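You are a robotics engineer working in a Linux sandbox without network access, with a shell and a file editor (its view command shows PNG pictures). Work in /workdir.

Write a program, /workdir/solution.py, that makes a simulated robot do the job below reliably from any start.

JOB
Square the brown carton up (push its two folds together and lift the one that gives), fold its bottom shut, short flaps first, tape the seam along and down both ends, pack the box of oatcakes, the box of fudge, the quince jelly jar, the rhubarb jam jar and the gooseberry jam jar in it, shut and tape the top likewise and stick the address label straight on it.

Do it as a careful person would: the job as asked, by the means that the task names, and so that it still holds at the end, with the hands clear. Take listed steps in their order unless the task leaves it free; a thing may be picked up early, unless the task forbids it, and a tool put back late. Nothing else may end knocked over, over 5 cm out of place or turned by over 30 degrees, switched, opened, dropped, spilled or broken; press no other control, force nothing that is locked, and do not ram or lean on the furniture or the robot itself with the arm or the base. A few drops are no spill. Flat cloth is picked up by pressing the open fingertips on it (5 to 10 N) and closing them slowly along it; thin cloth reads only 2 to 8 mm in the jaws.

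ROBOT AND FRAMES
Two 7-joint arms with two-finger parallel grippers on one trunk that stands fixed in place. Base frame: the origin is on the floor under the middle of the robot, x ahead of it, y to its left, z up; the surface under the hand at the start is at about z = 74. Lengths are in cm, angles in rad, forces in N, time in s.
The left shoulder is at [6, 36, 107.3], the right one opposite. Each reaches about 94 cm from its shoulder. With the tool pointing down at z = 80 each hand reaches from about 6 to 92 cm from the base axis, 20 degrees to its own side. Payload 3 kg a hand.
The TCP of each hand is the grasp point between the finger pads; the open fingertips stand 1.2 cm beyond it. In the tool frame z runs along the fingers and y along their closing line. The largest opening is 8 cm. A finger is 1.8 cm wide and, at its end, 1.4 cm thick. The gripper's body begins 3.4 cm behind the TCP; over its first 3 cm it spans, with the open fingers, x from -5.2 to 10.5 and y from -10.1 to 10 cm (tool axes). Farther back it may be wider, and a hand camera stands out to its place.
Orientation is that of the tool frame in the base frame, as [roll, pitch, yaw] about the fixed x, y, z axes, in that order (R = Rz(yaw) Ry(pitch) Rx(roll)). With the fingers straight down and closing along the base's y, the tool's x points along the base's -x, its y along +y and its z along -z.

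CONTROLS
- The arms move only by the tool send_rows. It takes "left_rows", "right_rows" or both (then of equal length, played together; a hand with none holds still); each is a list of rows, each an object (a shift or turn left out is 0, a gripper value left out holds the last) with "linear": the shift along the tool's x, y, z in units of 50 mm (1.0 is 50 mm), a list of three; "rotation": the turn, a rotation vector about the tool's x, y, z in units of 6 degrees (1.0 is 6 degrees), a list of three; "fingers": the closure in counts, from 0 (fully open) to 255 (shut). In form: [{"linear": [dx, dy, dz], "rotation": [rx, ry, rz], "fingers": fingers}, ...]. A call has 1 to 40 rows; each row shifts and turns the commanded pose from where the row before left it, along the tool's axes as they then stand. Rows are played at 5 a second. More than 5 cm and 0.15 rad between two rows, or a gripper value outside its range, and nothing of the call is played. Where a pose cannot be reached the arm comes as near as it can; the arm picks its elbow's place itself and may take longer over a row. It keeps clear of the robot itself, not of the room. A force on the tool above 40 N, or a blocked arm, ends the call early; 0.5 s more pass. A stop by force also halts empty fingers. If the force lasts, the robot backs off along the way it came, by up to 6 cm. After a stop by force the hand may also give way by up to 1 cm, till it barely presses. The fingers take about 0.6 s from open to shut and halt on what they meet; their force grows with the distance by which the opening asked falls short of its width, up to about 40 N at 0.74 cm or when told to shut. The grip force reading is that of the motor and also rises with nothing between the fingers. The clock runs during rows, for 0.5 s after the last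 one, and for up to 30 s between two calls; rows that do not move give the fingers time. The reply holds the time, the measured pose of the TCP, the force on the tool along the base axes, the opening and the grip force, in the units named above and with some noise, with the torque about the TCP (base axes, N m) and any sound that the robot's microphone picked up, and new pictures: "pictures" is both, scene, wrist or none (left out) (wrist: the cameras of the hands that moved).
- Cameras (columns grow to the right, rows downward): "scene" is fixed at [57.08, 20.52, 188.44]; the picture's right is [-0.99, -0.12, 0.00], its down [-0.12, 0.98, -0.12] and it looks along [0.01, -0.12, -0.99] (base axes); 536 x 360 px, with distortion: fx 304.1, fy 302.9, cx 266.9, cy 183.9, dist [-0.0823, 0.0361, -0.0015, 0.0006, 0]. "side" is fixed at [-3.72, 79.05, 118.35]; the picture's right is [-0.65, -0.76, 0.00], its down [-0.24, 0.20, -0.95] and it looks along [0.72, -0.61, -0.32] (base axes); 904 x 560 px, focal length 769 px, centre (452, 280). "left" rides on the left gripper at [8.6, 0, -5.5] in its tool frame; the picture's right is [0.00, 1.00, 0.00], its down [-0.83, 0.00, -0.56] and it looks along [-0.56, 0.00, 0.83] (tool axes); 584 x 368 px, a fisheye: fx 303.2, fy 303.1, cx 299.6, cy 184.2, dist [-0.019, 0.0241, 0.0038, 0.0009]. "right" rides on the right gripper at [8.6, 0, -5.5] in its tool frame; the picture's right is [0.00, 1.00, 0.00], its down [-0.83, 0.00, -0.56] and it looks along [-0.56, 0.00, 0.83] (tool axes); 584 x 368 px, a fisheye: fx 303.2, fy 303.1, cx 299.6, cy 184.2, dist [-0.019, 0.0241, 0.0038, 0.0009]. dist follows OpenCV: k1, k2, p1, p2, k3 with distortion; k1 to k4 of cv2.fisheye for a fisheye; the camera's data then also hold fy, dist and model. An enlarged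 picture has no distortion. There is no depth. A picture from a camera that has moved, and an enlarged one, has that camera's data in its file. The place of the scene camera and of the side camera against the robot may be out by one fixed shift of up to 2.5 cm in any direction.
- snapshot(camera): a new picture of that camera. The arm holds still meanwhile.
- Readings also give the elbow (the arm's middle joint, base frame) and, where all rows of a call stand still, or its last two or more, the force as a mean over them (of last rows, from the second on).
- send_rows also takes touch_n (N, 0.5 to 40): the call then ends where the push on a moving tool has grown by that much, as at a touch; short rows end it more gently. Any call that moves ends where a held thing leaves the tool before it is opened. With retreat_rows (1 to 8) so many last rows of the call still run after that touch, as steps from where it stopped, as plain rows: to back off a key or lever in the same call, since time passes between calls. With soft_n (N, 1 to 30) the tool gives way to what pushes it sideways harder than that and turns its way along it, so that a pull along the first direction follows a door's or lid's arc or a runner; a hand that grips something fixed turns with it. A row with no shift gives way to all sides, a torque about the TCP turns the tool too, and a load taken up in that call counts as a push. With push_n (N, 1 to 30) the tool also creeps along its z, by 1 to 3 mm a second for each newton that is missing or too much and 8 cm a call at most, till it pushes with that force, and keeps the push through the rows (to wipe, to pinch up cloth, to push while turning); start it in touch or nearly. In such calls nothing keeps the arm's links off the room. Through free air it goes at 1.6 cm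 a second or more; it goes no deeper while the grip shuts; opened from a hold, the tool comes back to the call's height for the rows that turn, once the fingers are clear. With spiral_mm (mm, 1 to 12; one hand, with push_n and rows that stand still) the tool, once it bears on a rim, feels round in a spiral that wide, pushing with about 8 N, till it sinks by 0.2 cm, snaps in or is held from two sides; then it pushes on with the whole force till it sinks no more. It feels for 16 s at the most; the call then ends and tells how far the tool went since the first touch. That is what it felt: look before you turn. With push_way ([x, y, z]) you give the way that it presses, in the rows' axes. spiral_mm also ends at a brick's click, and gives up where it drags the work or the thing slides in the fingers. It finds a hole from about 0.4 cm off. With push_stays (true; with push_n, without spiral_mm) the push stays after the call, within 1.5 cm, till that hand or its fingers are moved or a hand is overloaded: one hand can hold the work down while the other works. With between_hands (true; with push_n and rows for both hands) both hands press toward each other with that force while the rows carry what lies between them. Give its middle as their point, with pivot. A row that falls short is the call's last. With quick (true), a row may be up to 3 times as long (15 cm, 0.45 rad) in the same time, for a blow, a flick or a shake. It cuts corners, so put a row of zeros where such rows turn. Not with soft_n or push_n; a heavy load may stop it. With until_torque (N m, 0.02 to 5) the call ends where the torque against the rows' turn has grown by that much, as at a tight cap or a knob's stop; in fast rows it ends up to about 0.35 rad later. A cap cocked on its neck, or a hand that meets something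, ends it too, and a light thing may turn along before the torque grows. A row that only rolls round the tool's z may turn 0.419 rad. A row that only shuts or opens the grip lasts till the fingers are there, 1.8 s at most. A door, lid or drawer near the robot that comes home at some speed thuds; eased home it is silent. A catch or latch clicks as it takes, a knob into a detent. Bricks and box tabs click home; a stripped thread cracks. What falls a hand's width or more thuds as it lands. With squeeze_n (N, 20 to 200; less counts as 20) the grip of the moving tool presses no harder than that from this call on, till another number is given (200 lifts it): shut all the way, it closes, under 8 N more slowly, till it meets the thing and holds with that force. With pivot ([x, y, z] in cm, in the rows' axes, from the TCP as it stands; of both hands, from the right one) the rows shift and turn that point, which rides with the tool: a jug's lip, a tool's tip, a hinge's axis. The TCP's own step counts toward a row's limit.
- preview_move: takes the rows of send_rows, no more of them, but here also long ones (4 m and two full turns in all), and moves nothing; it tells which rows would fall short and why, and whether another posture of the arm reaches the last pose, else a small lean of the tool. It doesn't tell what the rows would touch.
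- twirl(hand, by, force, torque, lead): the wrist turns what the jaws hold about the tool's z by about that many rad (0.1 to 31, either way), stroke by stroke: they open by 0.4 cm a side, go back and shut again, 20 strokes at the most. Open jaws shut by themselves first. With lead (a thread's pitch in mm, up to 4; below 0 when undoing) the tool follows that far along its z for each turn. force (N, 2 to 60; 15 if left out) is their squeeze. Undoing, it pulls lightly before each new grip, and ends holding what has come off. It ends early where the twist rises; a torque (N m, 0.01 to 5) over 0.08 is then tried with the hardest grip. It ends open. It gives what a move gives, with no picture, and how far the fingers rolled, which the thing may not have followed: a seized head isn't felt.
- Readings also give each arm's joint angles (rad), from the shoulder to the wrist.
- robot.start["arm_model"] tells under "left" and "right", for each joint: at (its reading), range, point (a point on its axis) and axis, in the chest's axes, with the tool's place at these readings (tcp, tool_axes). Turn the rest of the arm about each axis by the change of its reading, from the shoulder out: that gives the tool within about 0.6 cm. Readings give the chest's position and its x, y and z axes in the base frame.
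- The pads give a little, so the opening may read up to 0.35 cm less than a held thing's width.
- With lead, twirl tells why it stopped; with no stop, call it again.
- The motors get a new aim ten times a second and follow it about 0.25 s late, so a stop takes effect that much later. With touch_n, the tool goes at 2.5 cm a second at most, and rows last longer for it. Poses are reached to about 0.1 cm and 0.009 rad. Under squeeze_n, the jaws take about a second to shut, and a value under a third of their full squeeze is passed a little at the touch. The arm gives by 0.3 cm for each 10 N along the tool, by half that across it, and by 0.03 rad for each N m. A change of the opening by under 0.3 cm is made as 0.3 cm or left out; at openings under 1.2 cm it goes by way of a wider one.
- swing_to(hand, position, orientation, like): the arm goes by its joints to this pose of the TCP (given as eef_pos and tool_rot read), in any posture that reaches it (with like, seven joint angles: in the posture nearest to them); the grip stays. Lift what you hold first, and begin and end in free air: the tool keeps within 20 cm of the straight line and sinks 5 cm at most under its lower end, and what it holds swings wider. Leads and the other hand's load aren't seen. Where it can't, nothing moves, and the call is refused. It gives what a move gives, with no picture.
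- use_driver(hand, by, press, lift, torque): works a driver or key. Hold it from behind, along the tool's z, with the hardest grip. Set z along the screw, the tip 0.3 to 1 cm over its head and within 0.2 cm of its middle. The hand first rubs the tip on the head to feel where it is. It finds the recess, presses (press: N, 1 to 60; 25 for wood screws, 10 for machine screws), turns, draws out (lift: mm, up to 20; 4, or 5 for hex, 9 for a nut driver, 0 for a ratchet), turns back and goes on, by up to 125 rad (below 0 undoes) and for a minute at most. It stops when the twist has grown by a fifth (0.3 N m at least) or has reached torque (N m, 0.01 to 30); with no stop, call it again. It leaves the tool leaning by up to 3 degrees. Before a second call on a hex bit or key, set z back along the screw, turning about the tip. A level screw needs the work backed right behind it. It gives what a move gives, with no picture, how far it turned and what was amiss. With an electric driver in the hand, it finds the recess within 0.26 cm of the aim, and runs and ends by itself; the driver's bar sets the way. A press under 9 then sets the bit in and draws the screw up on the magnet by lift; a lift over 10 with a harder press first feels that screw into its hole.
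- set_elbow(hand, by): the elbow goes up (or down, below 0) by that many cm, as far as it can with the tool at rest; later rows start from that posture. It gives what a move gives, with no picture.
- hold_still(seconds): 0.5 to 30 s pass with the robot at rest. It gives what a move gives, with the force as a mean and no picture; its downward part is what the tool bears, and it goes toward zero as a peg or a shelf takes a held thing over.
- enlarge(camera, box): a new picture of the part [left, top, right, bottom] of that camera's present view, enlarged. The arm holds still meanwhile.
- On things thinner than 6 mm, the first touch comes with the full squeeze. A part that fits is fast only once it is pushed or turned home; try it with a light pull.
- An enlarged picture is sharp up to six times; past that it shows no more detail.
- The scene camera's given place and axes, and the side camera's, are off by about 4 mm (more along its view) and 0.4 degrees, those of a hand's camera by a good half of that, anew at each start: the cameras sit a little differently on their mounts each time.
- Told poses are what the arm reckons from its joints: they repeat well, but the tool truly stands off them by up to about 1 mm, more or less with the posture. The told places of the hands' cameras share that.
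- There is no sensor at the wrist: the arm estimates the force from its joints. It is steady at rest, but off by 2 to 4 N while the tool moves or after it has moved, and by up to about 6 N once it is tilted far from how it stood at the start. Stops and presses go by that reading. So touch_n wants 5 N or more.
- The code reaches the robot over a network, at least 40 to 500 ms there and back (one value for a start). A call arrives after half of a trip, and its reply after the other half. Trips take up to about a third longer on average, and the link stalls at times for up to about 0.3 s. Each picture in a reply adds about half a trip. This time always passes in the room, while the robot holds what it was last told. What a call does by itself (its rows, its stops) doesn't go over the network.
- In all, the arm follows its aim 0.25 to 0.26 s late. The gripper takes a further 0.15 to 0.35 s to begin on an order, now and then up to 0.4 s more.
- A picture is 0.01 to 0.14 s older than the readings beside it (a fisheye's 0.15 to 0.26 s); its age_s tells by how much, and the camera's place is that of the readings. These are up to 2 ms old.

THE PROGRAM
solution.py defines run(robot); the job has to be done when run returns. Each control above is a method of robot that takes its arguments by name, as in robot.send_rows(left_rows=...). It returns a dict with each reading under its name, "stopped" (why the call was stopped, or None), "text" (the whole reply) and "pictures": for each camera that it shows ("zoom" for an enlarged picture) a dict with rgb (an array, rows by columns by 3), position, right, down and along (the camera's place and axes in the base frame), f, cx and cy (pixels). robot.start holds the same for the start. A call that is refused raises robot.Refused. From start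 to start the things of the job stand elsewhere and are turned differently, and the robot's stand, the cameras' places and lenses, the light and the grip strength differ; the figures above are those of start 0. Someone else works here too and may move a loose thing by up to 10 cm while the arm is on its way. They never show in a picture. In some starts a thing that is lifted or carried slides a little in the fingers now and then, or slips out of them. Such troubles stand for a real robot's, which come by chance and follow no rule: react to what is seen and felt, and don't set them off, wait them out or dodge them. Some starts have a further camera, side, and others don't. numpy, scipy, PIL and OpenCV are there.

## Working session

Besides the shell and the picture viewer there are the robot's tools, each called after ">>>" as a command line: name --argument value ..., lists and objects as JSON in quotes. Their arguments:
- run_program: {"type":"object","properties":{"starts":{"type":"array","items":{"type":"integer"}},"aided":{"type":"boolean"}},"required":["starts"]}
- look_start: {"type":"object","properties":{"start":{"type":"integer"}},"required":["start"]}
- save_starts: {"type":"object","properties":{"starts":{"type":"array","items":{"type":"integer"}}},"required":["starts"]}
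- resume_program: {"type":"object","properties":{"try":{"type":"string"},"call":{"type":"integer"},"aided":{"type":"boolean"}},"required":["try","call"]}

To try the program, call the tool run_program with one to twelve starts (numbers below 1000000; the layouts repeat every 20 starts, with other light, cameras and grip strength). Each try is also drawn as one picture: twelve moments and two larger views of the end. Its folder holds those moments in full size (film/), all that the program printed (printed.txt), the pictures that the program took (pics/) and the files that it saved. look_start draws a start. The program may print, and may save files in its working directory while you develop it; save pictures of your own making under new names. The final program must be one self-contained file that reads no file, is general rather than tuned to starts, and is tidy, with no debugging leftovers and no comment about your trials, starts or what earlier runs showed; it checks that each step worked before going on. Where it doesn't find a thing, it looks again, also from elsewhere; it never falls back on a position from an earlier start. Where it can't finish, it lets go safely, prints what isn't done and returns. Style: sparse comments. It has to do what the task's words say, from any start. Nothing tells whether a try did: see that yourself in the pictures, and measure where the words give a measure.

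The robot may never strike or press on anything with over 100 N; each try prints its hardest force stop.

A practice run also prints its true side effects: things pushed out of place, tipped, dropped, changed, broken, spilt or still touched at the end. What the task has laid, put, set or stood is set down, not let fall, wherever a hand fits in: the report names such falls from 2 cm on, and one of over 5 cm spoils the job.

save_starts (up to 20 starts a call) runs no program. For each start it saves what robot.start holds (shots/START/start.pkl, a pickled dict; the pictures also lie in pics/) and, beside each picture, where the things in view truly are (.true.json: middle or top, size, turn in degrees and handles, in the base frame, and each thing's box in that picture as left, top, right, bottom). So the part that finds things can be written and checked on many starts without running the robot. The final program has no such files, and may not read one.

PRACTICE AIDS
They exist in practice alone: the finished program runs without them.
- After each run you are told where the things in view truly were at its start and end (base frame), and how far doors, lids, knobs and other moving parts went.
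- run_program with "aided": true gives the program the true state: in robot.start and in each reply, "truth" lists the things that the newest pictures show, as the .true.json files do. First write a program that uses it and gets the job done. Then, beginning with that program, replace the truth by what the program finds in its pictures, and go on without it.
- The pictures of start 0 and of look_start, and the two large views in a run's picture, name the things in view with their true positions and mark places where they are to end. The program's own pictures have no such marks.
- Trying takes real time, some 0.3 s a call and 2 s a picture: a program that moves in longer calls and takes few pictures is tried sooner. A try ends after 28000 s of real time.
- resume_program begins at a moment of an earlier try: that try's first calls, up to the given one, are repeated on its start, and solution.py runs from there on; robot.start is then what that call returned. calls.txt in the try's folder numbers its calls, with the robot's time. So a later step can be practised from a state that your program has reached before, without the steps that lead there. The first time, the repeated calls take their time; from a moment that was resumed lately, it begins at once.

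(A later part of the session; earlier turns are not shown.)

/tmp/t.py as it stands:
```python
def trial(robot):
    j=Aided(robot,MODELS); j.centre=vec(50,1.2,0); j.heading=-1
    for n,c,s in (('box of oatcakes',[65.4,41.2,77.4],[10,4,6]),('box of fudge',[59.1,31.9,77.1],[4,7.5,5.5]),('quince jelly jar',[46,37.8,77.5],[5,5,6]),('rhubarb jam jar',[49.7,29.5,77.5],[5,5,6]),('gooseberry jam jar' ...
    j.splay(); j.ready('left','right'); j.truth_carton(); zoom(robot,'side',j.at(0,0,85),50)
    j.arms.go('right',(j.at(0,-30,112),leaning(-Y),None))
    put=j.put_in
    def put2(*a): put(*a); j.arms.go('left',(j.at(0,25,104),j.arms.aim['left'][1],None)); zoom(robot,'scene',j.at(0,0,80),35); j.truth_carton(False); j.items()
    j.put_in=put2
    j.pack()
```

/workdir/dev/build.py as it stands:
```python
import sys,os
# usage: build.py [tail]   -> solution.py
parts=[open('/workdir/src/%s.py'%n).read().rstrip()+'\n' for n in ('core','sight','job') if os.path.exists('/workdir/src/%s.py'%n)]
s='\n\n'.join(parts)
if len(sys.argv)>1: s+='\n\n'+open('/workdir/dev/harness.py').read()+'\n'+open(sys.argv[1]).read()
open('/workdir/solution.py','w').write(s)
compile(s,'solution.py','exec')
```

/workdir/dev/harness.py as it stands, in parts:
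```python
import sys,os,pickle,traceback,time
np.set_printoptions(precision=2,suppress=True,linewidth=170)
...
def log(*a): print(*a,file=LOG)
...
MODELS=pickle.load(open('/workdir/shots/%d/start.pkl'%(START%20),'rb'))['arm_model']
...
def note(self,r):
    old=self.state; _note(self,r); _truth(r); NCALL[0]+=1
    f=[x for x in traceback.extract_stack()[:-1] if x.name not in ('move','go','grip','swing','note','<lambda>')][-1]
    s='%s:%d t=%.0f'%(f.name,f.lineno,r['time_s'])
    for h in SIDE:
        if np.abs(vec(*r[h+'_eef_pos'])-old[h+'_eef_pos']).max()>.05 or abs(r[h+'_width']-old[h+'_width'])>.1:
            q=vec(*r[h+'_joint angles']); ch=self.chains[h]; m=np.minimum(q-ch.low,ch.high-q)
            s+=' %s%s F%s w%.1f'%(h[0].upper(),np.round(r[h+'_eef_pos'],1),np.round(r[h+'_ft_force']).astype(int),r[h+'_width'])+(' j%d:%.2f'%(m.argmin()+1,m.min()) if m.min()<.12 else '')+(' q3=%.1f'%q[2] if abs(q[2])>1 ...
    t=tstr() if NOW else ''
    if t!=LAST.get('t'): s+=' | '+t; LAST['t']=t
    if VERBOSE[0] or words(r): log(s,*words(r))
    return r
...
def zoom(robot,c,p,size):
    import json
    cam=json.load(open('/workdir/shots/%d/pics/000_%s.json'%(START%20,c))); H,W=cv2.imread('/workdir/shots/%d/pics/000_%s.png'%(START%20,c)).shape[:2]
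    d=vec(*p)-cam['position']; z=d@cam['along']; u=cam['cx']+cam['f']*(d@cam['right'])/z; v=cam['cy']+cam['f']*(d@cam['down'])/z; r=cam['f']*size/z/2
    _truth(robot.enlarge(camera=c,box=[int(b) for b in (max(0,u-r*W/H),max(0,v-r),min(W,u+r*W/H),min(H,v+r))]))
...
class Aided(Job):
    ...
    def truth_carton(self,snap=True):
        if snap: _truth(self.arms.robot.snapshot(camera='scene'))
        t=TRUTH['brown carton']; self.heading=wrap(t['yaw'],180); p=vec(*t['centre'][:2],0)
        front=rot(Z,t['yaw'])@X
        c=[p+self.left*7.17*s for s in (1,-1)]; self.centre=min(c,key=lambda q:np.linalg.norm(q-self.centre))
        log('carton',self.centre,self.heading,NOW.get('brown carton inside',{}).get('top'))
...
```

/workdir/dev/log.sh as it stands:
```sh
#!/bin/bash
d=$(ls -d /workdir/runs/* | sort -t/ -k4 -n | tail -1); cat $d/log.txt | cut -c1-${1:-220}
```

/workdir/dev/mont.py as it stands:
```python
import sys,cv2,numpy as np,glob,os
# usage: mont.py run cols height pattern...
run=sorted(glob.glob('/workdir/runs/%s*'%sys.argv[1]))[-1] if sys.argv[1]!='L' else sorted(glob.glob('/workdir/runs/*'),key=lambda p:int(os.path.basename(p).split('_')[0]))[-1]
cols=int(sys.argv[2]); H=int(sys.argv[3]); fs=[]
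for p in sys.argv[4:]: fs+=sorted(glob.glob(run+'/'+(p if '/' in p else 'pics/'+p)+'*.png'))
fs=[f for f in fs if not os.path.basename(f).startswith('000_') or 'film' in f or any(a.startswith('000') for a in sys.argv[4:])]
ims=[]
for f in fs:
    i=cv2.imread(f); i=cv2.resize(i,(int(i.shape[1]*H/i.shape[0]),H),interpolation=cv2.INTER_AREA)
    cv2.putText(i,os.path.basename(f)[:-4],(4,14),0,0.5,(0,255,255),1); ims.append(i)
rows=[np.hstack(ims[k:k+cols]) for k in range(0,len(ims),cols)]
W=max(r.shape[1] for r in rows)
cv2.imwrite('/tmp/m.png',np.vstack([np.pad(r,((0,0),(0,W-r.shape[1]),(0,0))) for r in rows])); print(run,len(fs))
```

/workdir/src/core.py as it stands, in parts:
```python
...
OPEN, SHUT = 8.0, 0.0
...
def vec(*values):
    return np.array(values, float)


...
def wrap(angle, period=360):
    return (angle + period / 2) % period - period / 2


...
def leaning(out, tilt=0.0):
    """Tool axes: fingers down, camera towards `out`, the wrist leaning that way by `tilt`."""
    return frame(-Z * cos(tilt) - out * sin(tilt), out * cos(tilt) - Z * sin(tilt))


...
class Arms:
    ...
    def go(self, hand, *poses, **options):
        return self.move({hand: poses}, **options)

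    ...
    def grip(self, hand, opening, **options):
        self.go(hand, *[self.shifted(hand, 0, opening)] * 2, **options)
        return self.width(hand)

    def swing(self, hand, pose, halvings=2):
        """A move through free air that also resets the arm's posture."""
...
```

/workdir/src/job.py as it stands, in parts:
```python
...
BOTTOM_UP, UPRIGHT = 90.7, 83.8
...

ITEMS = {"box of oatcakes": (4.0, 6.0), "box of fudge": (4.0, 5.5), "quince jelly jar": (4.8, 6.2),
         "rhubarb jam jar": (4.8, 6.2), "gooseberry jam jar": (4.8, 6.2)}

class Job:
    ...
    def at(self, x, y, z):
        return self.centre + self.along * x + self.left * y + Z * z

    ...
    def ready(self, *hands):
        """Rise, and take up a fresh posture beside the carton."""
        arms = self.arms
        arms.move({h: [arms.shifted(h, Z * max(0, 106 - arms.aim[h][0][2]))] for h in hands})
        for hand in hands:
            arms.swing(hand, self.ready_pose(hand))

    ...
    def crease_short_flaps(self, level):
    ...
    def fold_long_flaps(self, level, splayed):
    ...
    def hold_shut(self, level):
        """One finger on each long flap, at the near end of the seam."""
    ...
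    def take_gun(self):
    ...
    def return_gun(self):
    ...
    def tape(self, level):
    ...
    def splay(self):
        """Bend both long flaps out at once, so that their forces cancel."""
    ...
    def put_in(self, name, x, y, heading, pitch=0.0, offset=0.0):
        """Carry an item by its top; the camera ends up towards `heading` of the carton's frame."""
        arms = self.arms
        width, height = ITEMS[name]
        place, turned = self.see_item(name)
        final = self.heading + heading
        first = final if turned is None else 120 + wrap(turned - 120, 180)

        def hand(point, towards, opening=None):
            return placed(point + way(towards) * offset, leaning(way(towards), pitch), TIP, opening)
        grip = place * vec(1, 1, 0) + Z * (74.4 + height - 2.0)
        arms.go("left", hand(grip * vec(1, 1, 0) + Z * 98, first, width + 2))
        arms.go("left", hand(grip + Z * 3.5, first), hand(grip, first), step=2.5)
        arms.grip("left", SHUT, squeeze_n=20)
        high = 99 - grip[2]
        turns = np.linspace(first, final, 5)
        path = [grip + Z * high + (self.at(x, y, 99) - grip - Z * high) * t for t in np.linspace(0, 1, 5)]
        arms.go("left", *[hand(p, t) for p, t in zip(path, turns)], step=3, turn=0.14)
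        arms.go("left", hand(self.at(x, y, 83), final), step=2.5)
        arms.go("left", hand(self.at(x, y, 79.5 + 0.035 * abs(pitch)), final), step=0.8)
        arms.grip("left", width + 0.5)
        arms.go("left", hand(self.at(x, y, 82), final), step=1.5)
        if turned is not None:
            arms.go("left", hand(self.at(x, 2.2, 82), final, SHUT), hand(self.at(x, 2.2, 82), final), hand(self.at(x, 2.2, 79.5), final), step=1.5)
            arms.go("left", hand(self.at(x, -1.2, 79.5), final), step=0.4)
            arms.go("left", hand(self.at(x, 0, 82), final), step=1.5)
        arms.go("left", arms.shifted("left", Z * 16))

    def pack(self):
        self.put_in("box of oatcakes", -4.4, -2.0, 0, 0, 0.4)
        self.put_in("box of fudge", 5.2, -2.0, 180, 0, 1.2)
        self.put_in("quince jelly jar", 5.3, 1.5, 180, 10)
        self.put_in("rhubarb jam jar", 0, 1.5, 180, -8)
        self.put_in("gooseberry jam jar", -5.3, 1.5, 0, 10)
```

```bash
cd /workdir; dev/log.sh 400 | sed 's/bb=90 //;s/fb=90 //;s/lb=90 //;s/rb=90//;s/Bw=93 //;s/[lr]w=87//g' | cut -c1-260; python3 dev/mont.py L 3 280 '*zoom'
```

```text
both:253 t=300 L[50.1  6.5 90.1] F[0 1 1] w0.0 R[49.9 -4.1 90.1] F[0 0 1] w0.0 | [49.8, 8.4, 79.0] -1.0/90 bt=-0 ft=1 lt=0  rt=0 
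both:253 t=305 L[50.2 12.7 81.8] F[-1  3  6] w0.0 R[ 49.8 -10.2  81.8] F[-1 -3  5] w0.0 | [49.7, 8.4, 79.0] -1.0/90 bt=-136 ft=-136  
both:253 t=307 L[50.2 12.1 94.9] F[ 0  1 -1] w0.0 R[49.8 -9.6 94.9] F[-1 -1 -3] w0.0 | [49.7, 8.4, 79.0] -1.0/90 bt=-69 ft=-69 lt=0  rt=0 
ready:248 t=308 L[ 50.2  12.1 106. ] F[ 0  1 -1] w0.0 R[ 49.8  -9.6 106. ] F[-1  0 -1] w0.0
ready:250 t=310 L[ 50.3  15.2 112. ] F[0 1 0] w0.0 | [49.7, 8.4, 79.0] -1.0/90 bt=-69 ft=-69 lt=0  rt=0 
ready:250 t=311 R[ 49.7 -12.8 112. ] F[ 0  0 -3] w0.0 | [49.7, 8.4, 79.0] -1.0/90 bt=-69 ft=-69 lt=0  rt=0 
carton [49.57  1.23  0.  ] -1.0 [49.6, 1.2, 74.8]
trial:522 t=312 R[ 49.1 -28.8 112. ] F[ 0  1 -2] w0.0 | [49.7, 8.4, 79.0] -1.0/90 bt=-69 ft=-69 lt=0  rt=0 
box of oatcakes [65.4, 41.2, 77.4] [10.0, 4.0, 6.0] -73.0
put_in:442 t=315 L[65.3 41.4 99.3] F[0 1 0] w6.0 R[ 49.1 -28.8 112. ] F[ 0 -1 -3] w0.0 | [49.7, 8.4, 79.0] -1.0/90 bt=-69 ft=-69 lt=0 rt=0
put_in:443 t=318 L[65.3 41.5 79.7] F[0 1 1] w6.0 | [49.7, 8.4, 79.0] -1.0/90 bt=-69 ft=-69
put_in:444 t=321 L[65.4 41.6 79.7] F[0 0 0] w3.9
put_in:448 t=326 L[ 45.5  -0.7 100.2] F[ 0  0 -1] w3.9 | [49.7, 8.4, 79.0] -1.0/90 bt=-69 ft=-69 lt=0  rt=0 
put_in:449 t=328 L[45.5 -0.7 84. ] F[-2  0 -1] w3.9 | [49.7, 8.4, 79.0] -1.0/90 bt=-69 ft=-69 lt=0 
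put_in:450 t=330 L[45.4 -0.7 80.7] F[0 0 3] w3.9 | [49.7, 8.4, 79.0] -1.0/90 bt=-88 lt=0  
put_in:451 t=331 L[45.5 -0.6 80.6] F[-1  1  3] w4.5 | [49.7, 8.5, 79.0] -1.0/90 bt=-89 lt=0  
put_in:452 t=332 L[45.5 -0.6 83. ] F[ 0  0 -1] w4.5 | [49.7, 8.5, 79.0] -1.0/90 bt=-69 ft=-69 lt=0 
put_in:454 t=334 L[45.6  3.2 81.8] F[-8  0 29] w1.4 R[ 49.1 -28.8 112. ] F[ 1  0 -1] w0.0 | [49.7, 8.5, 79.0] -1.0/90 ft=-75 lt=0  
put_in:455 t=336 L[45.9  0.3 81.8] F[-1 13 29] w0.0 | [50.0, 6.8, 79.0] -1.0/90 bt=-69 ft=-69 lt=0 
put_in:456 t=337 L[45.5  1.3 83. ] F[ 0  0 -1] w0.0 R[ 49.1 -28.8 112. ] F[ 0 -1  0] w0.0 | [49.6, 7.0, 79.0] -1.0/90 bt=-69 ft=-69 lt=0 
put_in:457 t=339 L[45.5  1.3 99. ] F[0 1 1] w0.0 | [49.6, 7.0, 79.0] -1.0/90 bt=-69 ft=-69 lt=0  rt=0 
put2:524 t=341 L[ 49.9  26.2 104. ] F[-1  0  0] w0.0 | [49.6, 7.0, 79.0] -1.0/90 bt=-69 ft=-69 lt=0  rt=0
carton [49.47 -0.17  0.  ] -1.0 [49.5, -0.2, 74.8]
{'box of o': ([45.1, -2.1, 77.7], 179.0, 0), 'box of f': ([59.1, 31.9, 77.1], -73.0, 0), 'quince j': ([46.0, 37.8, 77.5], -73.0, 0), 'rhubarb ': ([49.7, 29.5, 77.5], -73.0, 0), 'gooseber': ([54.6, 40.5, 77.5], -73.0, 0)}
box of fudge [59.1, 31.9, 77.1] [4.0, 7.5, 5.5] -73.0
put_in:442 t=344 L[ 54.2  28.9 101.4] F[0 0 0] w6.0 j2:0.00 q3=-1.2 | [49.6, 7.0, 79.0] -1.0/90 bt=-69 ft=-69 lt=0 rt=0  left hand out of reach, approached as far as the arm can: row 12 (row 12: joint 2, 7 at its end (1 is at the shoulder); short by 0.4 cm and
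FAILED , line 524, in put2
    def put2(*a): put(*a); j.arms.go('left',(j.at(0,25,104),j.arms.aim['left'][1],None)); zoom(robot,'scene',j.at(0,0,80),35); j.truth_carton(False); j.items()
                  ~~~^^^^
  File "solution.py", line 442, in put_in
    arms.go("left", hand(grip * vec(1, 1, 0) + Z * 98, first, width + 2))
    ~~~~~~~^^^^^^^^^^^^^^^^^^^^^^^^^^^^^^^^^^^^^^^^^^^^^^^^^^^^^^^^^^^^^^
  File "solution.py", line 177, in go
    return self.move({hand: poses}, **options)
           ~~~~~~~~~^^^^^^^^^^^^^^^^^^^^^^^^^^
  File "solution.py", line 173, in move
    raise Trouble(f"the {hand} hand did not get where it was sent")
<run_path>.Trouble: the left hand did not get where it was sent

/workdir/runs/040_start10 2
```

```bash
cd /workdir; sed -n 189,199p runs/040_start10/calls.txt | cut -c1-60
python3 - <<'E'
s=open('/workdir/src/job.py').read()
s=s.replace('''        first = final if turned is None else 120 + wrap(turned - 120, 180)
''','''        middle = min(max(final, 80), 170)
        first = final if turned is None else middle + wrap(turned - middle, 180)
''')
s=s.replace('''        arms.go("left", hand(grip * vec(1, 1, 0) + Z * 98, first, width + 2))
        arms.go("left", hand(grip + Z * 3.5, first), hand(grip, first), step=2.5)''','''        arms.swing("left", hand(grip * vec(1, 1, 0) + Z * 100, first))
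        arms.go("left", hand(grip + Z * 3.5, first, width + 2), hand(grip, first), step=2.5)''')
s=s.replace('''            arms.go("left", hand(self.at(x, 2.2, 82), final, SHUT), hand(self.at(x, 2.2, 82), final), hand(self.at(x, 2.2, 79.5), final), step=1.5)
            arms.go("left", hand(self.at(x, -1.2, 79.5), final), step=0.4)
            arms.go("left", hand(self.at(x, 0, 82), final), step=1.5)
''','''            arms.go("left", hand(self.at(x, 2.8, 82), final))
            arms.grip("left", 1.3, squeeze_n=200)
            arms.go("left", hand(self.at(x, 2.9, 79.5), final), step=1.0)
            arms.go("left", *[hand(self.at(x, 4.2 - w / 2, 79.5), final, w) for w in np.linspace(1.3, 5.3, 11)][4:], step=0.5)
            arms.go("left", hand(self.at(x, 1.6, 79.5), final, 4), hand(self.at(x, 1.6, 82), final), step=1.5)
''')
s=s.replace("for w in np.linspace(1.3, 5.3, 11)][4:]","for w in np.linspace(1.7, 5.3, 10)]").replace("self.at(x, 4.2 - w / 2, 79.5)","self.at(x, min(2.9, 4.25 - w / 2), 79.5)")
open('/workdir/src/job.py','w').write(s)
s=open('/tmp/t.py').read()
s=s.replace("    j.splay(); j.ready('left','right'); j.truth_carton(); zoom(robot,'side',j.at(0,0,85),50)\n    j.arms.go('right',(j.at(0,-30,112),leaning(-Y),None))\n","    j.centre=vec(49.57,1.23,0); j.ready('left')\n")
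open('/tmp/t.py','w').write(s)
E
sed -i 's/if VERBOSE\[0\] or words(r): log(s,\*words(r))/s=re.sub(r" (bb|fb|lb|rb)=90| Bw=93| [lr]w=87","",s)\n    if VERBOSE[0] or words(r): log(s,*words(r))/; s/^import sys,os,pickle/import re,sys,os,pickle/; s/    t=tstr() if NOW else ../    t=re.sub(r" (bb|fb|lb|rb)=90| Bw=93| [lr]w=87| ..=-?[01]\\b","",tstr()) if NOW else ""/; s/old\[h+._eef_pos.\]).max()>.05/old[h+"_eef_pos"]).max()>.15/' dev/harness.py
python3 dev/build.py /tmp/t.py
```

```text
189 300.1 s send_rows
190 304.6 s send_rows
191 307.0 s send_rows
192 308.1 s send_rows
193 309.6 s swing_to
194 310.7 s swing_to
195 310.8 s snapshot
196 310.9 s enlarge
197 312.3 s send_rows
198 315.4 s send_rows
199 318.5 s send_rows
```

>>> resume_program --try "runs/040_start10" --call 197 --aided true

```text
start 10: the program ran to its end; ended at 440 s after 67 calls; force stops 0; side effects: none; picture: runs/041_start10/film.png
truly, at the start (base frame, cm): brown carton middle [50.5, -1.3, 74.2], turned -94.0 degrees; box of oatcakes middle [65.4, 41.2, 77.4], turned -73.0 degrees; brown carton inside top [46.3, -1.0, 81.3], turned -94.0 degrees; box of fudge middle [59.1, 31.9, 77.1], turned -73.0 degrees; quince jelly jar middle [46.0, 37.8, 77.5], turned -73.0 degrees; rhubarb jam jar middle [49.7, 29.5, 77.5], turned -73.0 degrees; gooseberry jam jar middle [54.6, 40.5, 77.5], turned -73.0 degrees; address label middle [55.2, -48.4, 81.5], turned -92.0 degrees; preserves tray middle [56.4, 36.4, 74.5], turned -73.0 degrees; brown carton left bottom flap middle [42.7, 2.3, 74.8], turned to 0.0 degrees (shut 90.0, open 0.0); brown carton front bottom flap middle [42.1, -0.7, 74.2], turned to 0.0 degrees (shut 90.0, open 0.0); brown carton back bottom flap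 middle [41.1, -14.6, 75.1], turned to 0.0 degrees (shut 90.0, open 0.0); brown carton left wall middle [50.7, 1.7, 74.8], turned to 2.0 degrees (shut 90.0, open 0.0); brown carton back wall middle [49.5, -15.2, 75.1], turned to 178.0 degrees (shut 90.0, open 0.0); brown carton right bottom flap middle [41.3, -17.7, 74.4], turned to -0.0 degrees (shut 90.0, open 0.0); brown carton left top flap middle [58.6, 1.1, 74.8], turned to 0.0 degrees (shut 90.0, open 0.0)
truly, at the end (base frame, cm): brown carton middle [49.8, 8.2, 79.0], turned -1.0 degrees; box of oatcakes middle [45.3, -3.6, 77.7], turned 175.0 degrees; brown carton inside top [49.6, 1.0, 74.8], turned -1.0 degrees; box of fudge middle [55.0, -3.7, 77.5], turned -85.0 degrees; quince jelly jar middle [55.0, 2.5, 77.8], turned -73.0 degrees; rhubarb jam jar middle [49.7, 2.6, 77.5], turned -73.0 degrees; gooseberry jam jar middle [44.3, 2.7, 77.8], turned -73.0 degrees; address label middle [55.2, -48.4, 81.5], turned -92.0 degrees; brown carton front top flap middle [49.9, 11.5, 85.1], turned to -69.2 degrees (shut 90.0, open 0.0); brown carton left top flap middle [39.8, 1.2, 87.0], turned to 0.1 degrees (shut 90.0, open 0.0); brown carton right top flap middle [60.1, 0.8, 87.0], turned to 0.0 degrees (shut 90.0, open 0.0); preserves tray middle [56.4, 36.4, 74.5], turned -73.0 degrees; brown carton back top flap middle [50.1, -9.5, 85.1], turned to -69.1 degrees (shut 90.0, open 0.0); brown carton left wall middle [39.8, 1.2, 79.0], turned to 87.4 degrees (shut 90.0, open 0.0); brown carton front bottom flap middle [49.7, 4.6, 74.2], turned to 89.9 degrees (shut 90.0, open 0.0); brown carton right wall middle [60.1, 0.8, 79.0], turned to 87.4 degrees (shut 90.0, open 0.0)
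truly, parts that move: brown carton left bottom flap turns from 90 (shut) to 0 (open) degrees: 0 at the start, 0 to 89.7 on the way, 89.7 at the end; brown carton front bottom flap turns from 90 (shut) to 0 (open) degrees: 0 at the start, 0 to 90 on the way, 89.9 at the end; brown carton back bottom flap turns from 90 (shut) to 0 (open) degrees: 0 at the start, 0 to 90 on the way, 90 at the end; brown carton left wall turns from 90 (shut) to 0 (open) degrees: 2 at the start, 2 to 87.4 on the way, 87.4 at the end; brown carton back wall turns from 90 (shut) to 0 (open) degrees: 178 at the start, 92.6 to 178 on the way, 92.6 at the end; brown carton right bottom flap turns from 90 (shut) to 0 (open) degrees: -0 at the start, -0 to 89.7 on the way, 89.7 at the end; brown carton left top flap turns from 90 (shut) to 0 (open) degrees: 0 at the start, 0 to 0.3 on the way, 0.1 at the end; brown carton back top flap turns from 90 (shut) to 0 (open) degrees: -0.1 at the start, -136.4 to -0.1 on the way, -69.1 at the end
```

```bash
cd /workdir; dev/log.sh 260 | grep -v "put_in:44[0-9]"; python3 dev/mont.py L 3 280 '*zoom'
```

```text
ready:248 t=313 | [49.7, 8.4, 79.0] -1.0/90 bt=-69 ft=-69
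ready:250 t=314 L[ 49.8  15.2 112. ] F[1 1 1] w0.0
box of oatcakes [65.4, 41.2, 77.4] [10.0, 4.0, 6.0] -73.0
put_in:450 t=327 L[45.4 -0.7 84. ] F[-1  0  0] w3.9
put_in:451 t=329 L[45.4 -0.7 80.6] F[-2 -1  5] w3.9 | [49.7, 8.5, 79.0] -1.0/90 bt=-90
put_in:452 t=331 L[45.4 -0.7 80.6] F[-1  0  3] w4.5 | [49.7, 8.5, 79.0] -1.0/90 bt=-88
put_in:453 t=332 L[45.3 -0.7 82.9] F[ 0  1 -2] w4.5 | [49.7, 8.5, 79.0] -1.0/90 bt=-69 ft=-69
put_in:455 t=333 L[45.4  4.1 83. ] F[-1  0  0] w4.5 | [49.7, 8.5, 79.0] -1.0/90 ft=-69
put_in:456 t=334 L[45.4  4.2 83. ] F[0 0 0] w1.3
put_in:457 t=336 L[45.5  4.2 80.6] F[0 0 3] w1.3 | [49.7, 8.5, 79.0] -1.0/90 ft=-89
put_in:458 t=338 L[45.5  3.  80.7] F[1 4 5] w5.2 | [49.7, 8.3, 79.0] -1.0/90 ft=-89
put_in:459 t=340 L[45.4  3.  83. ] F[ 0  0 -1] w4.0 | [49.7, 8.3, 79.0] -1.0/90 bt=-69 ft=-69
put_in:460 t=341 L[45.4  2.9 99. ] F[ 0  1 -1] w4.0
put2:527 t=343 L[ 49.8  26.2 103.9] F[-1  0  1] w4.0
carton [49.57  1.13  0.  ] -1.0 [49.6, 1.1, 74.8]
{'box of o': ([45.2, -3.0, 77.7], 179.0, 0), 'box of f': ([59.1, 31.9, 77.1], -73.0, 0), 'quince j': ([46.0, 37.8, 77.5], -73.0, 0), 'rhubarb ': ([49.7, 29.5, 77.5], -73.0, 0), 'gooseber': ([54.6, 40.5, 77.5], -73.0, 0)}
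box of fudge [59.1, 31.9, 77.1] [4.0, 7.5, 5.5] -73.0
put_in:450 t=360 L[53.6 -0.8 84. ] F[-1  1  1] w3.8
put_in:451 t=362 L[53.6 -0.8 80.6] F[0 0 5] w3.8 | [49.7, 8.3, 79.0] -1.0/90 bt=-89
put_in:452 t=363 L[53.6 -0.8 80.6] F[-1  1  6] w4.4 | [49.7, 8.3, 79.0] -1.0/90 bt=-90
put_in:453 t=364 L[53.6 -0.8 82.9] F[0 1 0] w4.4 | [49.7, 8.3, 79.0] -1.0/90 bt=-69 ft=-69
put_in:455 t=365 L[53.7  3.9 83. ] F[-1  1 -1] w4.4 | [49.7, 8.3, 79.0] -1.0/90 ft=-69
put_in:456 t=366 L[53.7  4.  83. ] F[-1  1 -1] w1.2
put_in:457 t=367 L[53.6  4.  80.6] F[-1  1  4] w1.2 | [49.7, 8.3, 79.0] -1.0/90 ft=-89
put_in:458 t=370 L[53.7  2.8 80.6] F[-1  4  6] w5.3 | [49.8, 8.2, 79.0] -1.0/90 ft=-88
put_in:459 t=371 L[53.7  2.8 83. ] F[ 1  1 -1] w4.0 | [49.8, 8.2, 79.0] -1.0/90 bt=-69 ft=-69
put_in:460 t=373 L[53.6  2.6 99. ] F[-1  0  0] w4.0
put2:527 t=375 L[ 50.   26.1 104. ] F[ 1 -1  0] w4.0
carton [49.67  1.03  0.  ] -1.0 [49.6, 1.0, 74.8]
{'box of o': ([45.2, -3.2, 77.7], 179.0, 0), 'box of f': ([55.1, -3.2, 77.5], -84.0, 0), 'quince j': ([46.0, 37.8, 77.5], -73.0, 0), 'rhubarb ': ([49.7, 29.5, 77.5], -73.0, 0), 'gooseber': ([54.6, 40.5, 77.5], -73.0, 0)}
quince jelly jar [46.0, 37.8, 77.5] [4.8, 4.8, 6.2] -73.0
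put_in:450 t=388 L[54.7  2.5 84.1] F[0 0 0] w4.0
put_in:451 t=390 L[54.7  2.5 81. ] F[0 0 3] w4.0 | [49.8, 8.2, 79.0] -1.0/90 ft=-86
put_in:452 t=391 L[54.7  2.5 81. ] F[-1  1  5] w5.3
put_in:453 t=392 L[54.7  2.6 83.1] F[0 1 0] w5.3 | [49.8, 8.2, 79.0] -1.0/90 bt=-69 ft=-69
put_in:460 t=393 L[54.7  2.5 99.1] F[0 0 0] w5.3
put2:527 t=395 L[ 50.   26.1 104. ] F[ 0 -1  0] w5.3
carton [49.67  1.03  0.  ] -1.0 [49.6, 1.0, 74.8]
{'box of o': ([45.2, -3.2, 77.7], 179.0, 0), 'box of f': ([55.0, -3.7, 77.5], -85.0, 0), 'quince j': ([55.0, 2.5, 77.8], -73.0, 0), 'rhubarb ': ([49.7, 29.5, 77.5], -73.0, 0), 'gooseber': ([54.6, 40.5, 77.5], -73.0, 0)}
rhubarb jam jar [49.7, 29.5, 77.5] [4.8, 4.8, 6.2] -73.0
put_in:450 t=408 L[49.9  2.6 84.2] F[-1  1 -1] w4.0 | [49.8, 8.2, 79.0] -1.0/90 ft=-69
put_in:451 t=410 L[50.   2.5 81. ] F[0 2 2] w4.0 | [49.8, 8.2, 79.0] -1.0/90 ft=-85
put_in:452 t=411 L[50.   2.5 81.1] F[0 1 3] w5.3 | [49.8, 8.2, 79.0] -1.0/90 ft=-84
put_in:453 t=412 L[49.9  2.6 83.2] F[1 0 0] w5.3 | [49.8, 8.2, 79.0] -1.0/90 ft=-69
put_in:460 t=413 L[49.8  2.5 99.2] F[0 2 0] w5.3 | [49.8, 8.2, 79.0] -1.0/90 bt=-69 ft=-69
put2:527 t=415 L[ 50.   26.1 104.1] F[0 0 0] w5.3
carton [49.67  1.03  0.  ] -1.0 [49.6, 1.0, 74.8]
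{'box of o': ([45.3, -3.6, 77.7], 175.0, 0), 'box of f': ([55.0, -3.7, 77.5], -85.0, 0), 'quince j': ([55.0, 2.5, 77.8], -73.0, 0), 'rhubarb ': ([49.7, 2.6, 77.5], -73.0, 0), 'gooseber': ([54.6, 40.5, 77.5], -73.0, 0)}
gooseberry jam jar [54.6, 40.5, 77.5] [4.8, 4.8, 6.2] -73.0
put_in:450 t=433 L[44.5  2.6 84.3] F[-1  2 -1] w4.0
put_in:451 t=434 L[44.5  2.7 81.1] F[-1  1  2] w4.0 | [49.8, 8.2, 79.0] -1.0/90 ft=-84
put_in:452 t=436 L[44.5  2.6 81.2] F[0 0 3] w5.3 | [49.8, 8.2, 79.0] -1.0/90 ft=-83
put_in:453 t=436 L[44.4  2.6 83.2] F[-1  0  0] w5.3 | [49.8, 8.2, 79.0] -1.0/90 bt=-69 ft=-69
put_in:460 t=438 L[44.4  2.6 99.2] F[0 1 0] w5.3
put2:527 t=440 L[ 50.   26.1 104.1] F[ 0 -1  0] w5.3
carton [49.67  1.03  0.  ] -1.0 [49.6, 1.0, 74.8]
{'box of o': ([45.3, -3.6, 77.7], 175.0, 0), 'box of f': ([55.0, -3.7, 77.5], -85.0, 0), 'quince j': ([55.0, 2.5, 77.8], -73.0, 0), 'rhubarb ': ([49.7, 2.6, 77.5], -73.0, 0), 'gooseber': ([44.3, 2.7, 77.8], -73.0, 0)}
/workdir/runs/041_start10 5
```

View /tmp/m.png

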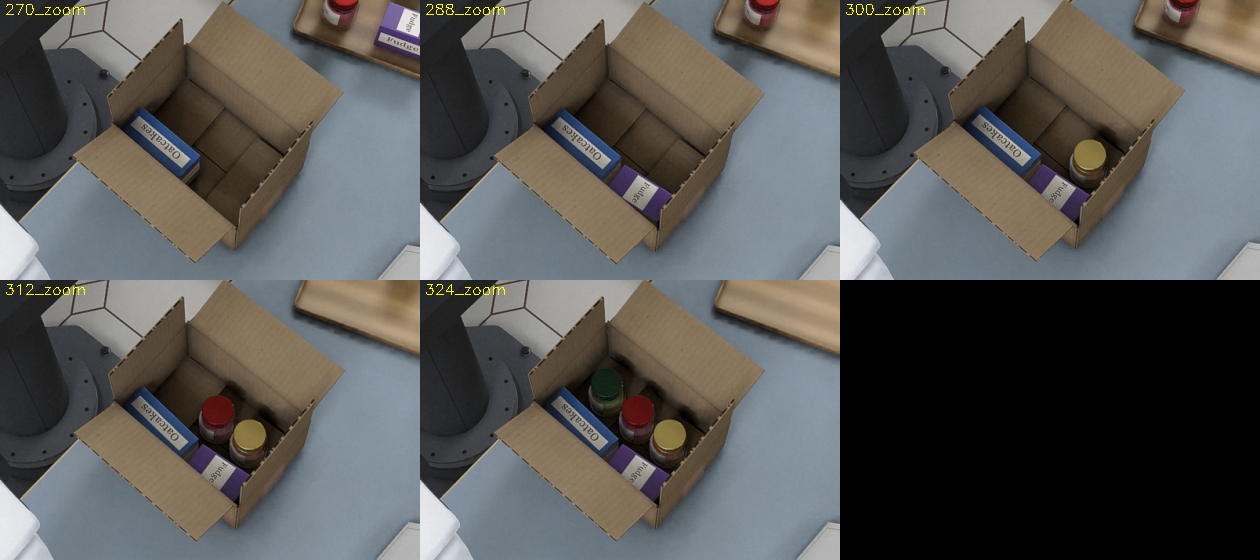

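```bash
cd /workdir
sed -i 's/"quince jelly jar": (4.8/"quince jelly jar": (4.1/; s/"rhubarb jam jar": (4.8/"rhubarb jam jar": (4.1/; s/"gooseberry jam jar": (4.8/"gooseberry jam jar": (4.1/; s/np.linspace(1.7, 5.3, 10)/np.linspace(1.7, 5.7, 11)/; s/, 1.5, 180, 10)/, 1.8, 180, 10)/; s/, 1.5, 180, -8)/, 1.8, 180, -8)/; s/, 1.5, 0, 10)/, 1.8, 0, 10)/' src/job.py
cat > /tmp/t.py <<'E'
def trial(robot):
    j=Aided(robot,MODELS); j.centre=vec(49.67,1.03,0); j.heading=-1
    j.ready('left'); j.crease_short_flaps(UPRIGHT); j.ready('left','right'); j.truth_carton()
    j.fold_long_flaps(UPRIGHT,True); zoom(robot,'side',j.at(0,0,85),40); j.truth_carton()
    j.hold_shut(UPRIGHT); zoom(robot,'side',j.at(0,0,85),40)
    j.take_gun(); log(NOW.get('red tape gun'))
    j.tape(UPRIGHT); j.return_gun(); zoom(robot,'side',j.at(0,0,82),30); zoom(robot,'scene',j.at(0,0,82),30)
E
python3 dev/build.py /tmp/t.py
```

```text
(no output)
```

>>> resume_program --try "runs/041_start10" --call 264 --aided true

```text
start 10: the program ran to its end; ended at 516 s after 30 calls; force stops 4, the hardest at 96 N; side effects: parcel back top is still touched; parcel front top is still touched; picture: runs/042_start10/film.png
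truly, at the start (base frame, cm): brown carton middle [50.5, -1.3, 74.2], turned -94.0 degrees; box of oatcakes middle [65.4, 41.2, 77.4], turned -73.0 degrees; brown carton inside top [46.3, -1.0, 81.3], turned -94.0 degrees; box of fudge middle [59.1, 31.9, 77.1], turned -73.0 degrees; quince jelly jar middle [46.0, 37.8, 77.5], turned -73.0 degrees; rhubarb jam jar middle [49.7, 29.5, 77.5], turned -73.0 degrees; gooseberry jam jar middle [54.6, 40.5, 77.5], turned -73.0 degrees; address label middle [55.2, -48.4, 81.5], turned -92.0 degrees; preserves tray middle [56.4, 36.4, 74.5], turned -73.0 degrees; brown carton left bottom flap middle [42.7, 2.3, 74.8], turned to 0.0 degrees (shut 90.0, open 0.0); brown carton front bottom flap middle [42.1, -0.7, 74.2], turned to 0.0 degrees (shut 90.0, open 0.0); brown carton back bottom flap middle [41.1, -14.6, 75.1], turned to 0.0 degrees (shut 90.0, open 0.0); brown carton left wall middle [50.7, 1.7, 74.8], turned to 2.0 degrees (shut 90.0, open 0.0); brown carton back wall middle [49.5, -15.2, 75.1], turned to 178.0 degrees (shut 90.0, open 0.0); brown carton right bottom flap middle [41.3, -17.7, 74.4], turned to -0.0 degrees (shut 90.0, open 0.0); brown carton left top flap middle [58.6, 1.1, 74.8], turned to 0.0 degrees (shut 90.0, open 0.0)
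truly, at the end (base frame, cm): brown carton middle [50.9, 10.8, 79.0], turned -13.0 degrees; box of oatcakes middle [44.0, 0.2, 77.7], turned 164.0 degrees; brown carton inside top [49.2, 3.8, 74.8], turned -13.0 degrees; box of fudge middle [59.1, 29.6, 77.1], turned -73.0 degrees; quince jelly jar middle [55.0, 4.1, 77.8], turned -96.0 degrees; rhubarb jam jar middle [49.8, 5.5, 77.4], turned -87.0 degrees; gooseberry jam jar middle [44.1, 7.4, 77.8], turned -109.0 degrees; address label middle [55.2, -48.4, 81.5], turned -92.0 degrees; brown carton left top flap middle [43.1, 5.4, 83.5], turned to 88.4 degrees (shut 90.0, open 0.0); brown carton back top flap middle [48.8, -0.8, 86.3], turned to 45.6 degrees (shut 90.0, open 0.0); brown carton left wall middle [39.6, 6.1, 79.0], turned to 87.4 degrees (shut 90.0, open 0.0); brown carton back wall middle [48.2, -3.3, 79.0], turned to 92.6 degrees (shut 90.0, open 0.0); brown carton front top flap middle [50.3, 8.5, 86.5], turned to 41.5 degrees (shut 90.0, open 0.0); brown carton left bottom flap middle [43.1, 5.4, 74.5], turned to 89.7 degrees (shut 90.0, open 0.0); brown carton right top flap middle [56.0, 2.1, 83.5], turned to 88.5 degrees (shut 90.0, open 0.0); brown carton back bottom flap middle [49.0, 0.2, 74.2], turned to 90.0 degrees (shut 90.0, open 0.0)
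truly, parts that move: brown carton left bottom flap turns from 90 (shut) to 0 (open) degrees: 0 at the start, 0 to 89.7 on the way, 89.7 at the end; brown carton front bottom flap turns from 90 (shut) to 0 (open) degrees: 0 at the start, 0 to 90 on the way, 90 at the end; brown carton back bottom flap turns from 90 (shut) to 0 (open) degrees: 0 at the start, 0 to 90 on the way, 90 at the end; brown carton left wall turns from 90 (shut) to 0 (open) degrees: 2 at the start, 2 to 87.4 on the way, 87.4 at the end; brown carton back wall turns from 90 (shut) to 0 (open) degrees: 178 at the start, 92.6 to 178 on the way, 92.6 at the end; brown carton right bottom flap turns from 90 (shut) to 0 (open) degrees: -0 at the start, -0 to 89.7 on the way, 89.7 at the end; brown carton left top flap turns from 90 (shut) to 0 (open) degrees: 0 at the start, 0 to 103.3 on the way, 88.4 at the end; brown carton front top flap turns from 90 (shut) to 0 (open) degrees: -69.2 at the start, -89.4 to 86 on the way, 41.5 at the end
```

```bash
cd /workdir; dev/log.sh 260; python3 dev/mont.py L 2 280 '*zoom'
```

```text
ready:248 t=440 L[ 50.1  26.  105.9] F[0 0 0] w5.3 | [49.7, 8.2, 79.0] -1.0/90 bt=-69 ft=-69
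ready:250 t=443 L[ 49.9  15.  112. ] F[0 2 1] w5.3
crease_short_flaps:285 t=445 L[39.5  3.2 92.6] F[0 1 2] w1.7
crease_short_flaps:286 t=452 L[46.6  3.  83.5] F[-1  0  5] w0.0 | [49.7, 8.2, 79.0] -1.0/90 bt=-69 ft=-69 lt=103
crease_short_flaps:287 t=455 L[44.7  3.1 95.8] F[ 0  0 -1] w0.0 | [49.7, 8.2, 79.0] -1.0/90 bt=-69 ft=-69 lt=51
crease_short_flaps:285 t=456 L[59.9  2.8 92.7] F[0 1 1] w0.0
crease_short_flaps:286 t=463 L[52.7  2.8 83.6] F[-1 -1  5] w0.0 | [49.7, 8.2, 79.0] -1.0/90 ft=-69 lt=61 rt=102
crease_short_flaps:287 t=466 L[54.6  2.9 95.8] F[ 0  1 -1] w0.0 | [49.7, 8.2, 79.0] -1.0/90 bt=-69 ft=-69 lt=51 rt=51
ready:248 t=467 L[ 54.6   2.9 106. ] F[1 0 0] w0.0
ready:250 t=469 L[ 50.  15. 112.] F[-1  0  0] w0.0
ready:250 t=471 R[ 49.4 -12.9 112. ] F[-1 -2 -2] w0.0
carton [49.57  1.03  0.  ] -1.0 [49.6, 1.0, 74.8]
fold_long_flaps:314 t=474 L[49.6  4.8 90.9] F[-1  0 -1] w8.0
fold_long_flaps:315 t=475 L[49.6  4.7 85.1] F[-1  1  5] w8.0 | [49.7, 8.2, 79.0] -1.0/90 ft=-69 lt=87 rt=88
begin:303 t=477 R[ 49.2 -15.7  84.2] F[-1  0  0] w4.2 | [49.7, 8.2, 79.0] -1.0/90 bt=-69 ft=-69 lt=88 rt=88
begin:304 t=482 R[49.4 -3.4 89.1] F[-3 -4 -1] w4.2 | [49.7, 8.3, 79.0] -1.0/90 bt=41 ft=-69 lt=88 rt=88
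fold_long_flaps:317 t=484 L[49.7 11.  96.9] F[0 0 0] w5.8 | [49.7, 8.2, 79.0] -1.0/90 bt=41 ft=-69 lt=83 rt=88
fold_long_flaps:319 t=487 L[49.7 11.1 96.9] F[0 1 1] w4.2 R[49.6 -1.3 85.7] F[-1 -4  5] w4.2 | [49.7, 8.4, 79.0] -1.0/90 bt=87 ft=-69 lt=89 rt=90
begin:303 t=489 L[49.8 17.9 84.4] F[-1  1 -1] w4.2
begin:304 t=495 L[49.6  4.9 88.6] F[0 5 2] w4.2 | [49.7, 8.4, 79.0] -1.0/90 bt=88 ft=51 lt=89 rt=90
leave:312 t=497 R[49.4 -8.  94.5] F[-1 -1 -4] w4.2 | [49.7, 8.4, 79.0] -1.0/90 bt=31 ft=51 lt=89 rt=88
fold_long_flaps:322 t=499 R[ 49.4 -13.  112. ] F[-1 -1 -2] w4.2
fold_long_flaps:323 t=501 L[49.6  3.3 85.9] F[0 4 6] w4.2 | [49.7, 8.2, 79.0] -1.0/90 bt=31 ft=86 lt=90 rt=89
leave:312 t=503 L[49.7 10.1 94.6] F[ 1  1 -1] w4.2 | [49.8, 8.2, 79.0] -1.0/90 bt=31 ft=17 lt=88 rt=88
carton [49.67  1.03  0.  ] -1.0 [49.6, 1.1, 74.8]
hold_shut:334 t=505 L[49.7 10.1 99.6] F[ 0  1 -1] w8.0
hold_shut:335 t=511 L[ 42.7   1.2 100.4] F[-1  0  0] w8.0
hold_shut:336 t=512 L[42.7  1.2 92.3] F[-2  0  1] w8.0
hold_shut:337 t=516 L[42.6  1.  86.6] F[-4 -1  5] w4.2 j7:0.09 q3=-1.1 | [50.8, 10.8, 79.0] -13.0/90 bt=46 ft=42 lt=88 rt=88 stopped in row 15 (left hand): the force on the tool passed its limit at 47 N (the readings are from after the stop); the commanded pos
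FAILED ial
    j.hold_shut(UPRIGHT); zoom(robot,'side',j.at(0,0,85),40)
    ~~~~~~~~~~~^^^^^^^^^
  File "solution.py", line 337, in hold_shut
    arms.go("left", *[hold(a) for a in (30, 40, 50, 60, 70, 80, 88, 92, 96)], step=0.7)
    ~~~~~~~^^^^^^^^^^^^^^^^^^^^^^^^^^^^^^^^^^^^^^^^^^^^^^^^^^^^^^^^^^^^^^^^^^^^^^^^^^^^
  File "solution.py", line 177, in go
    return self.move({hand: poses}, **options)
           ~~~~~~~~~^^^^^^^^^^^^^^^^^^^^^^^^^^
  File "solution.py", line 167, in move
    raise Trouble(reply["stopped"])
<run_path>.Trouble: stopped in row 15 (left hand): the force on the tool passed its limit at 47 N (the readings are from after the stop); the commanded pose is now the measured one

/workdir/runs/042_start10 2
```

```bash
cd /workdir; paste <(sed -n 211,228p runs/041_start10/calls.txt | cut -c1-50) <(sed -n 211,228p runs/042_start10/calls.txt| cut -c1-150); ls runs/042_start10 runs/042_start10/film; head -c 600 runs/042_start10/printed.txt
```

```text
211 338.5 s send_rows	211 338.5 s send_rows
212 340.0 s send_rows	212 340.0 s send_rows
213 341.4 s send_rows	213 341.4 s send_rows
214 343.3 s send_rows	214 343.3 s send_rows
215 343.4 s enlarge	215 343.4 s enlarge
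216 348.7 s swing_to	216 348.7 s swing_to
217 351.3 s send_rows	217 351.3 s send_rows
218 353.5 s send_rows	218 353.5 s send_rows
219 358.0 s send_rows	219 354.8 s send_rows
220 360.0 s send_rows	220 356.3 s send_rows
221 361.5 s send_rows	221 357.8 s send_rows
222 362.9 s send_rows	222 358.9 s send_rows
223 363.8 s send_rows	223 359.9 s send_rows
224 364.8 s send_rows	224 360.9 s send_rows
225 366.1 s send_rows	225 362.2 s send_rows
226 367.3 s send_rows	226 363.4 s send_rows
227 370.1 s send_rows	227 366.1 s send_rows
228 371.4 s send_rows	228 367.5 s send_rows
runs/042_start10:
calls.txt
film
film.png
log.txt
pics
printed.txt
solution.py

runs/042_start10/film:
00_311s.png
01_327s.png
02_349s.png
03_367s.png
04_388s.png
05_409s.png
06_432s.png
07_455s.png
08_471s.png
09_497s.png
10_503s.png
11_516s.png
```

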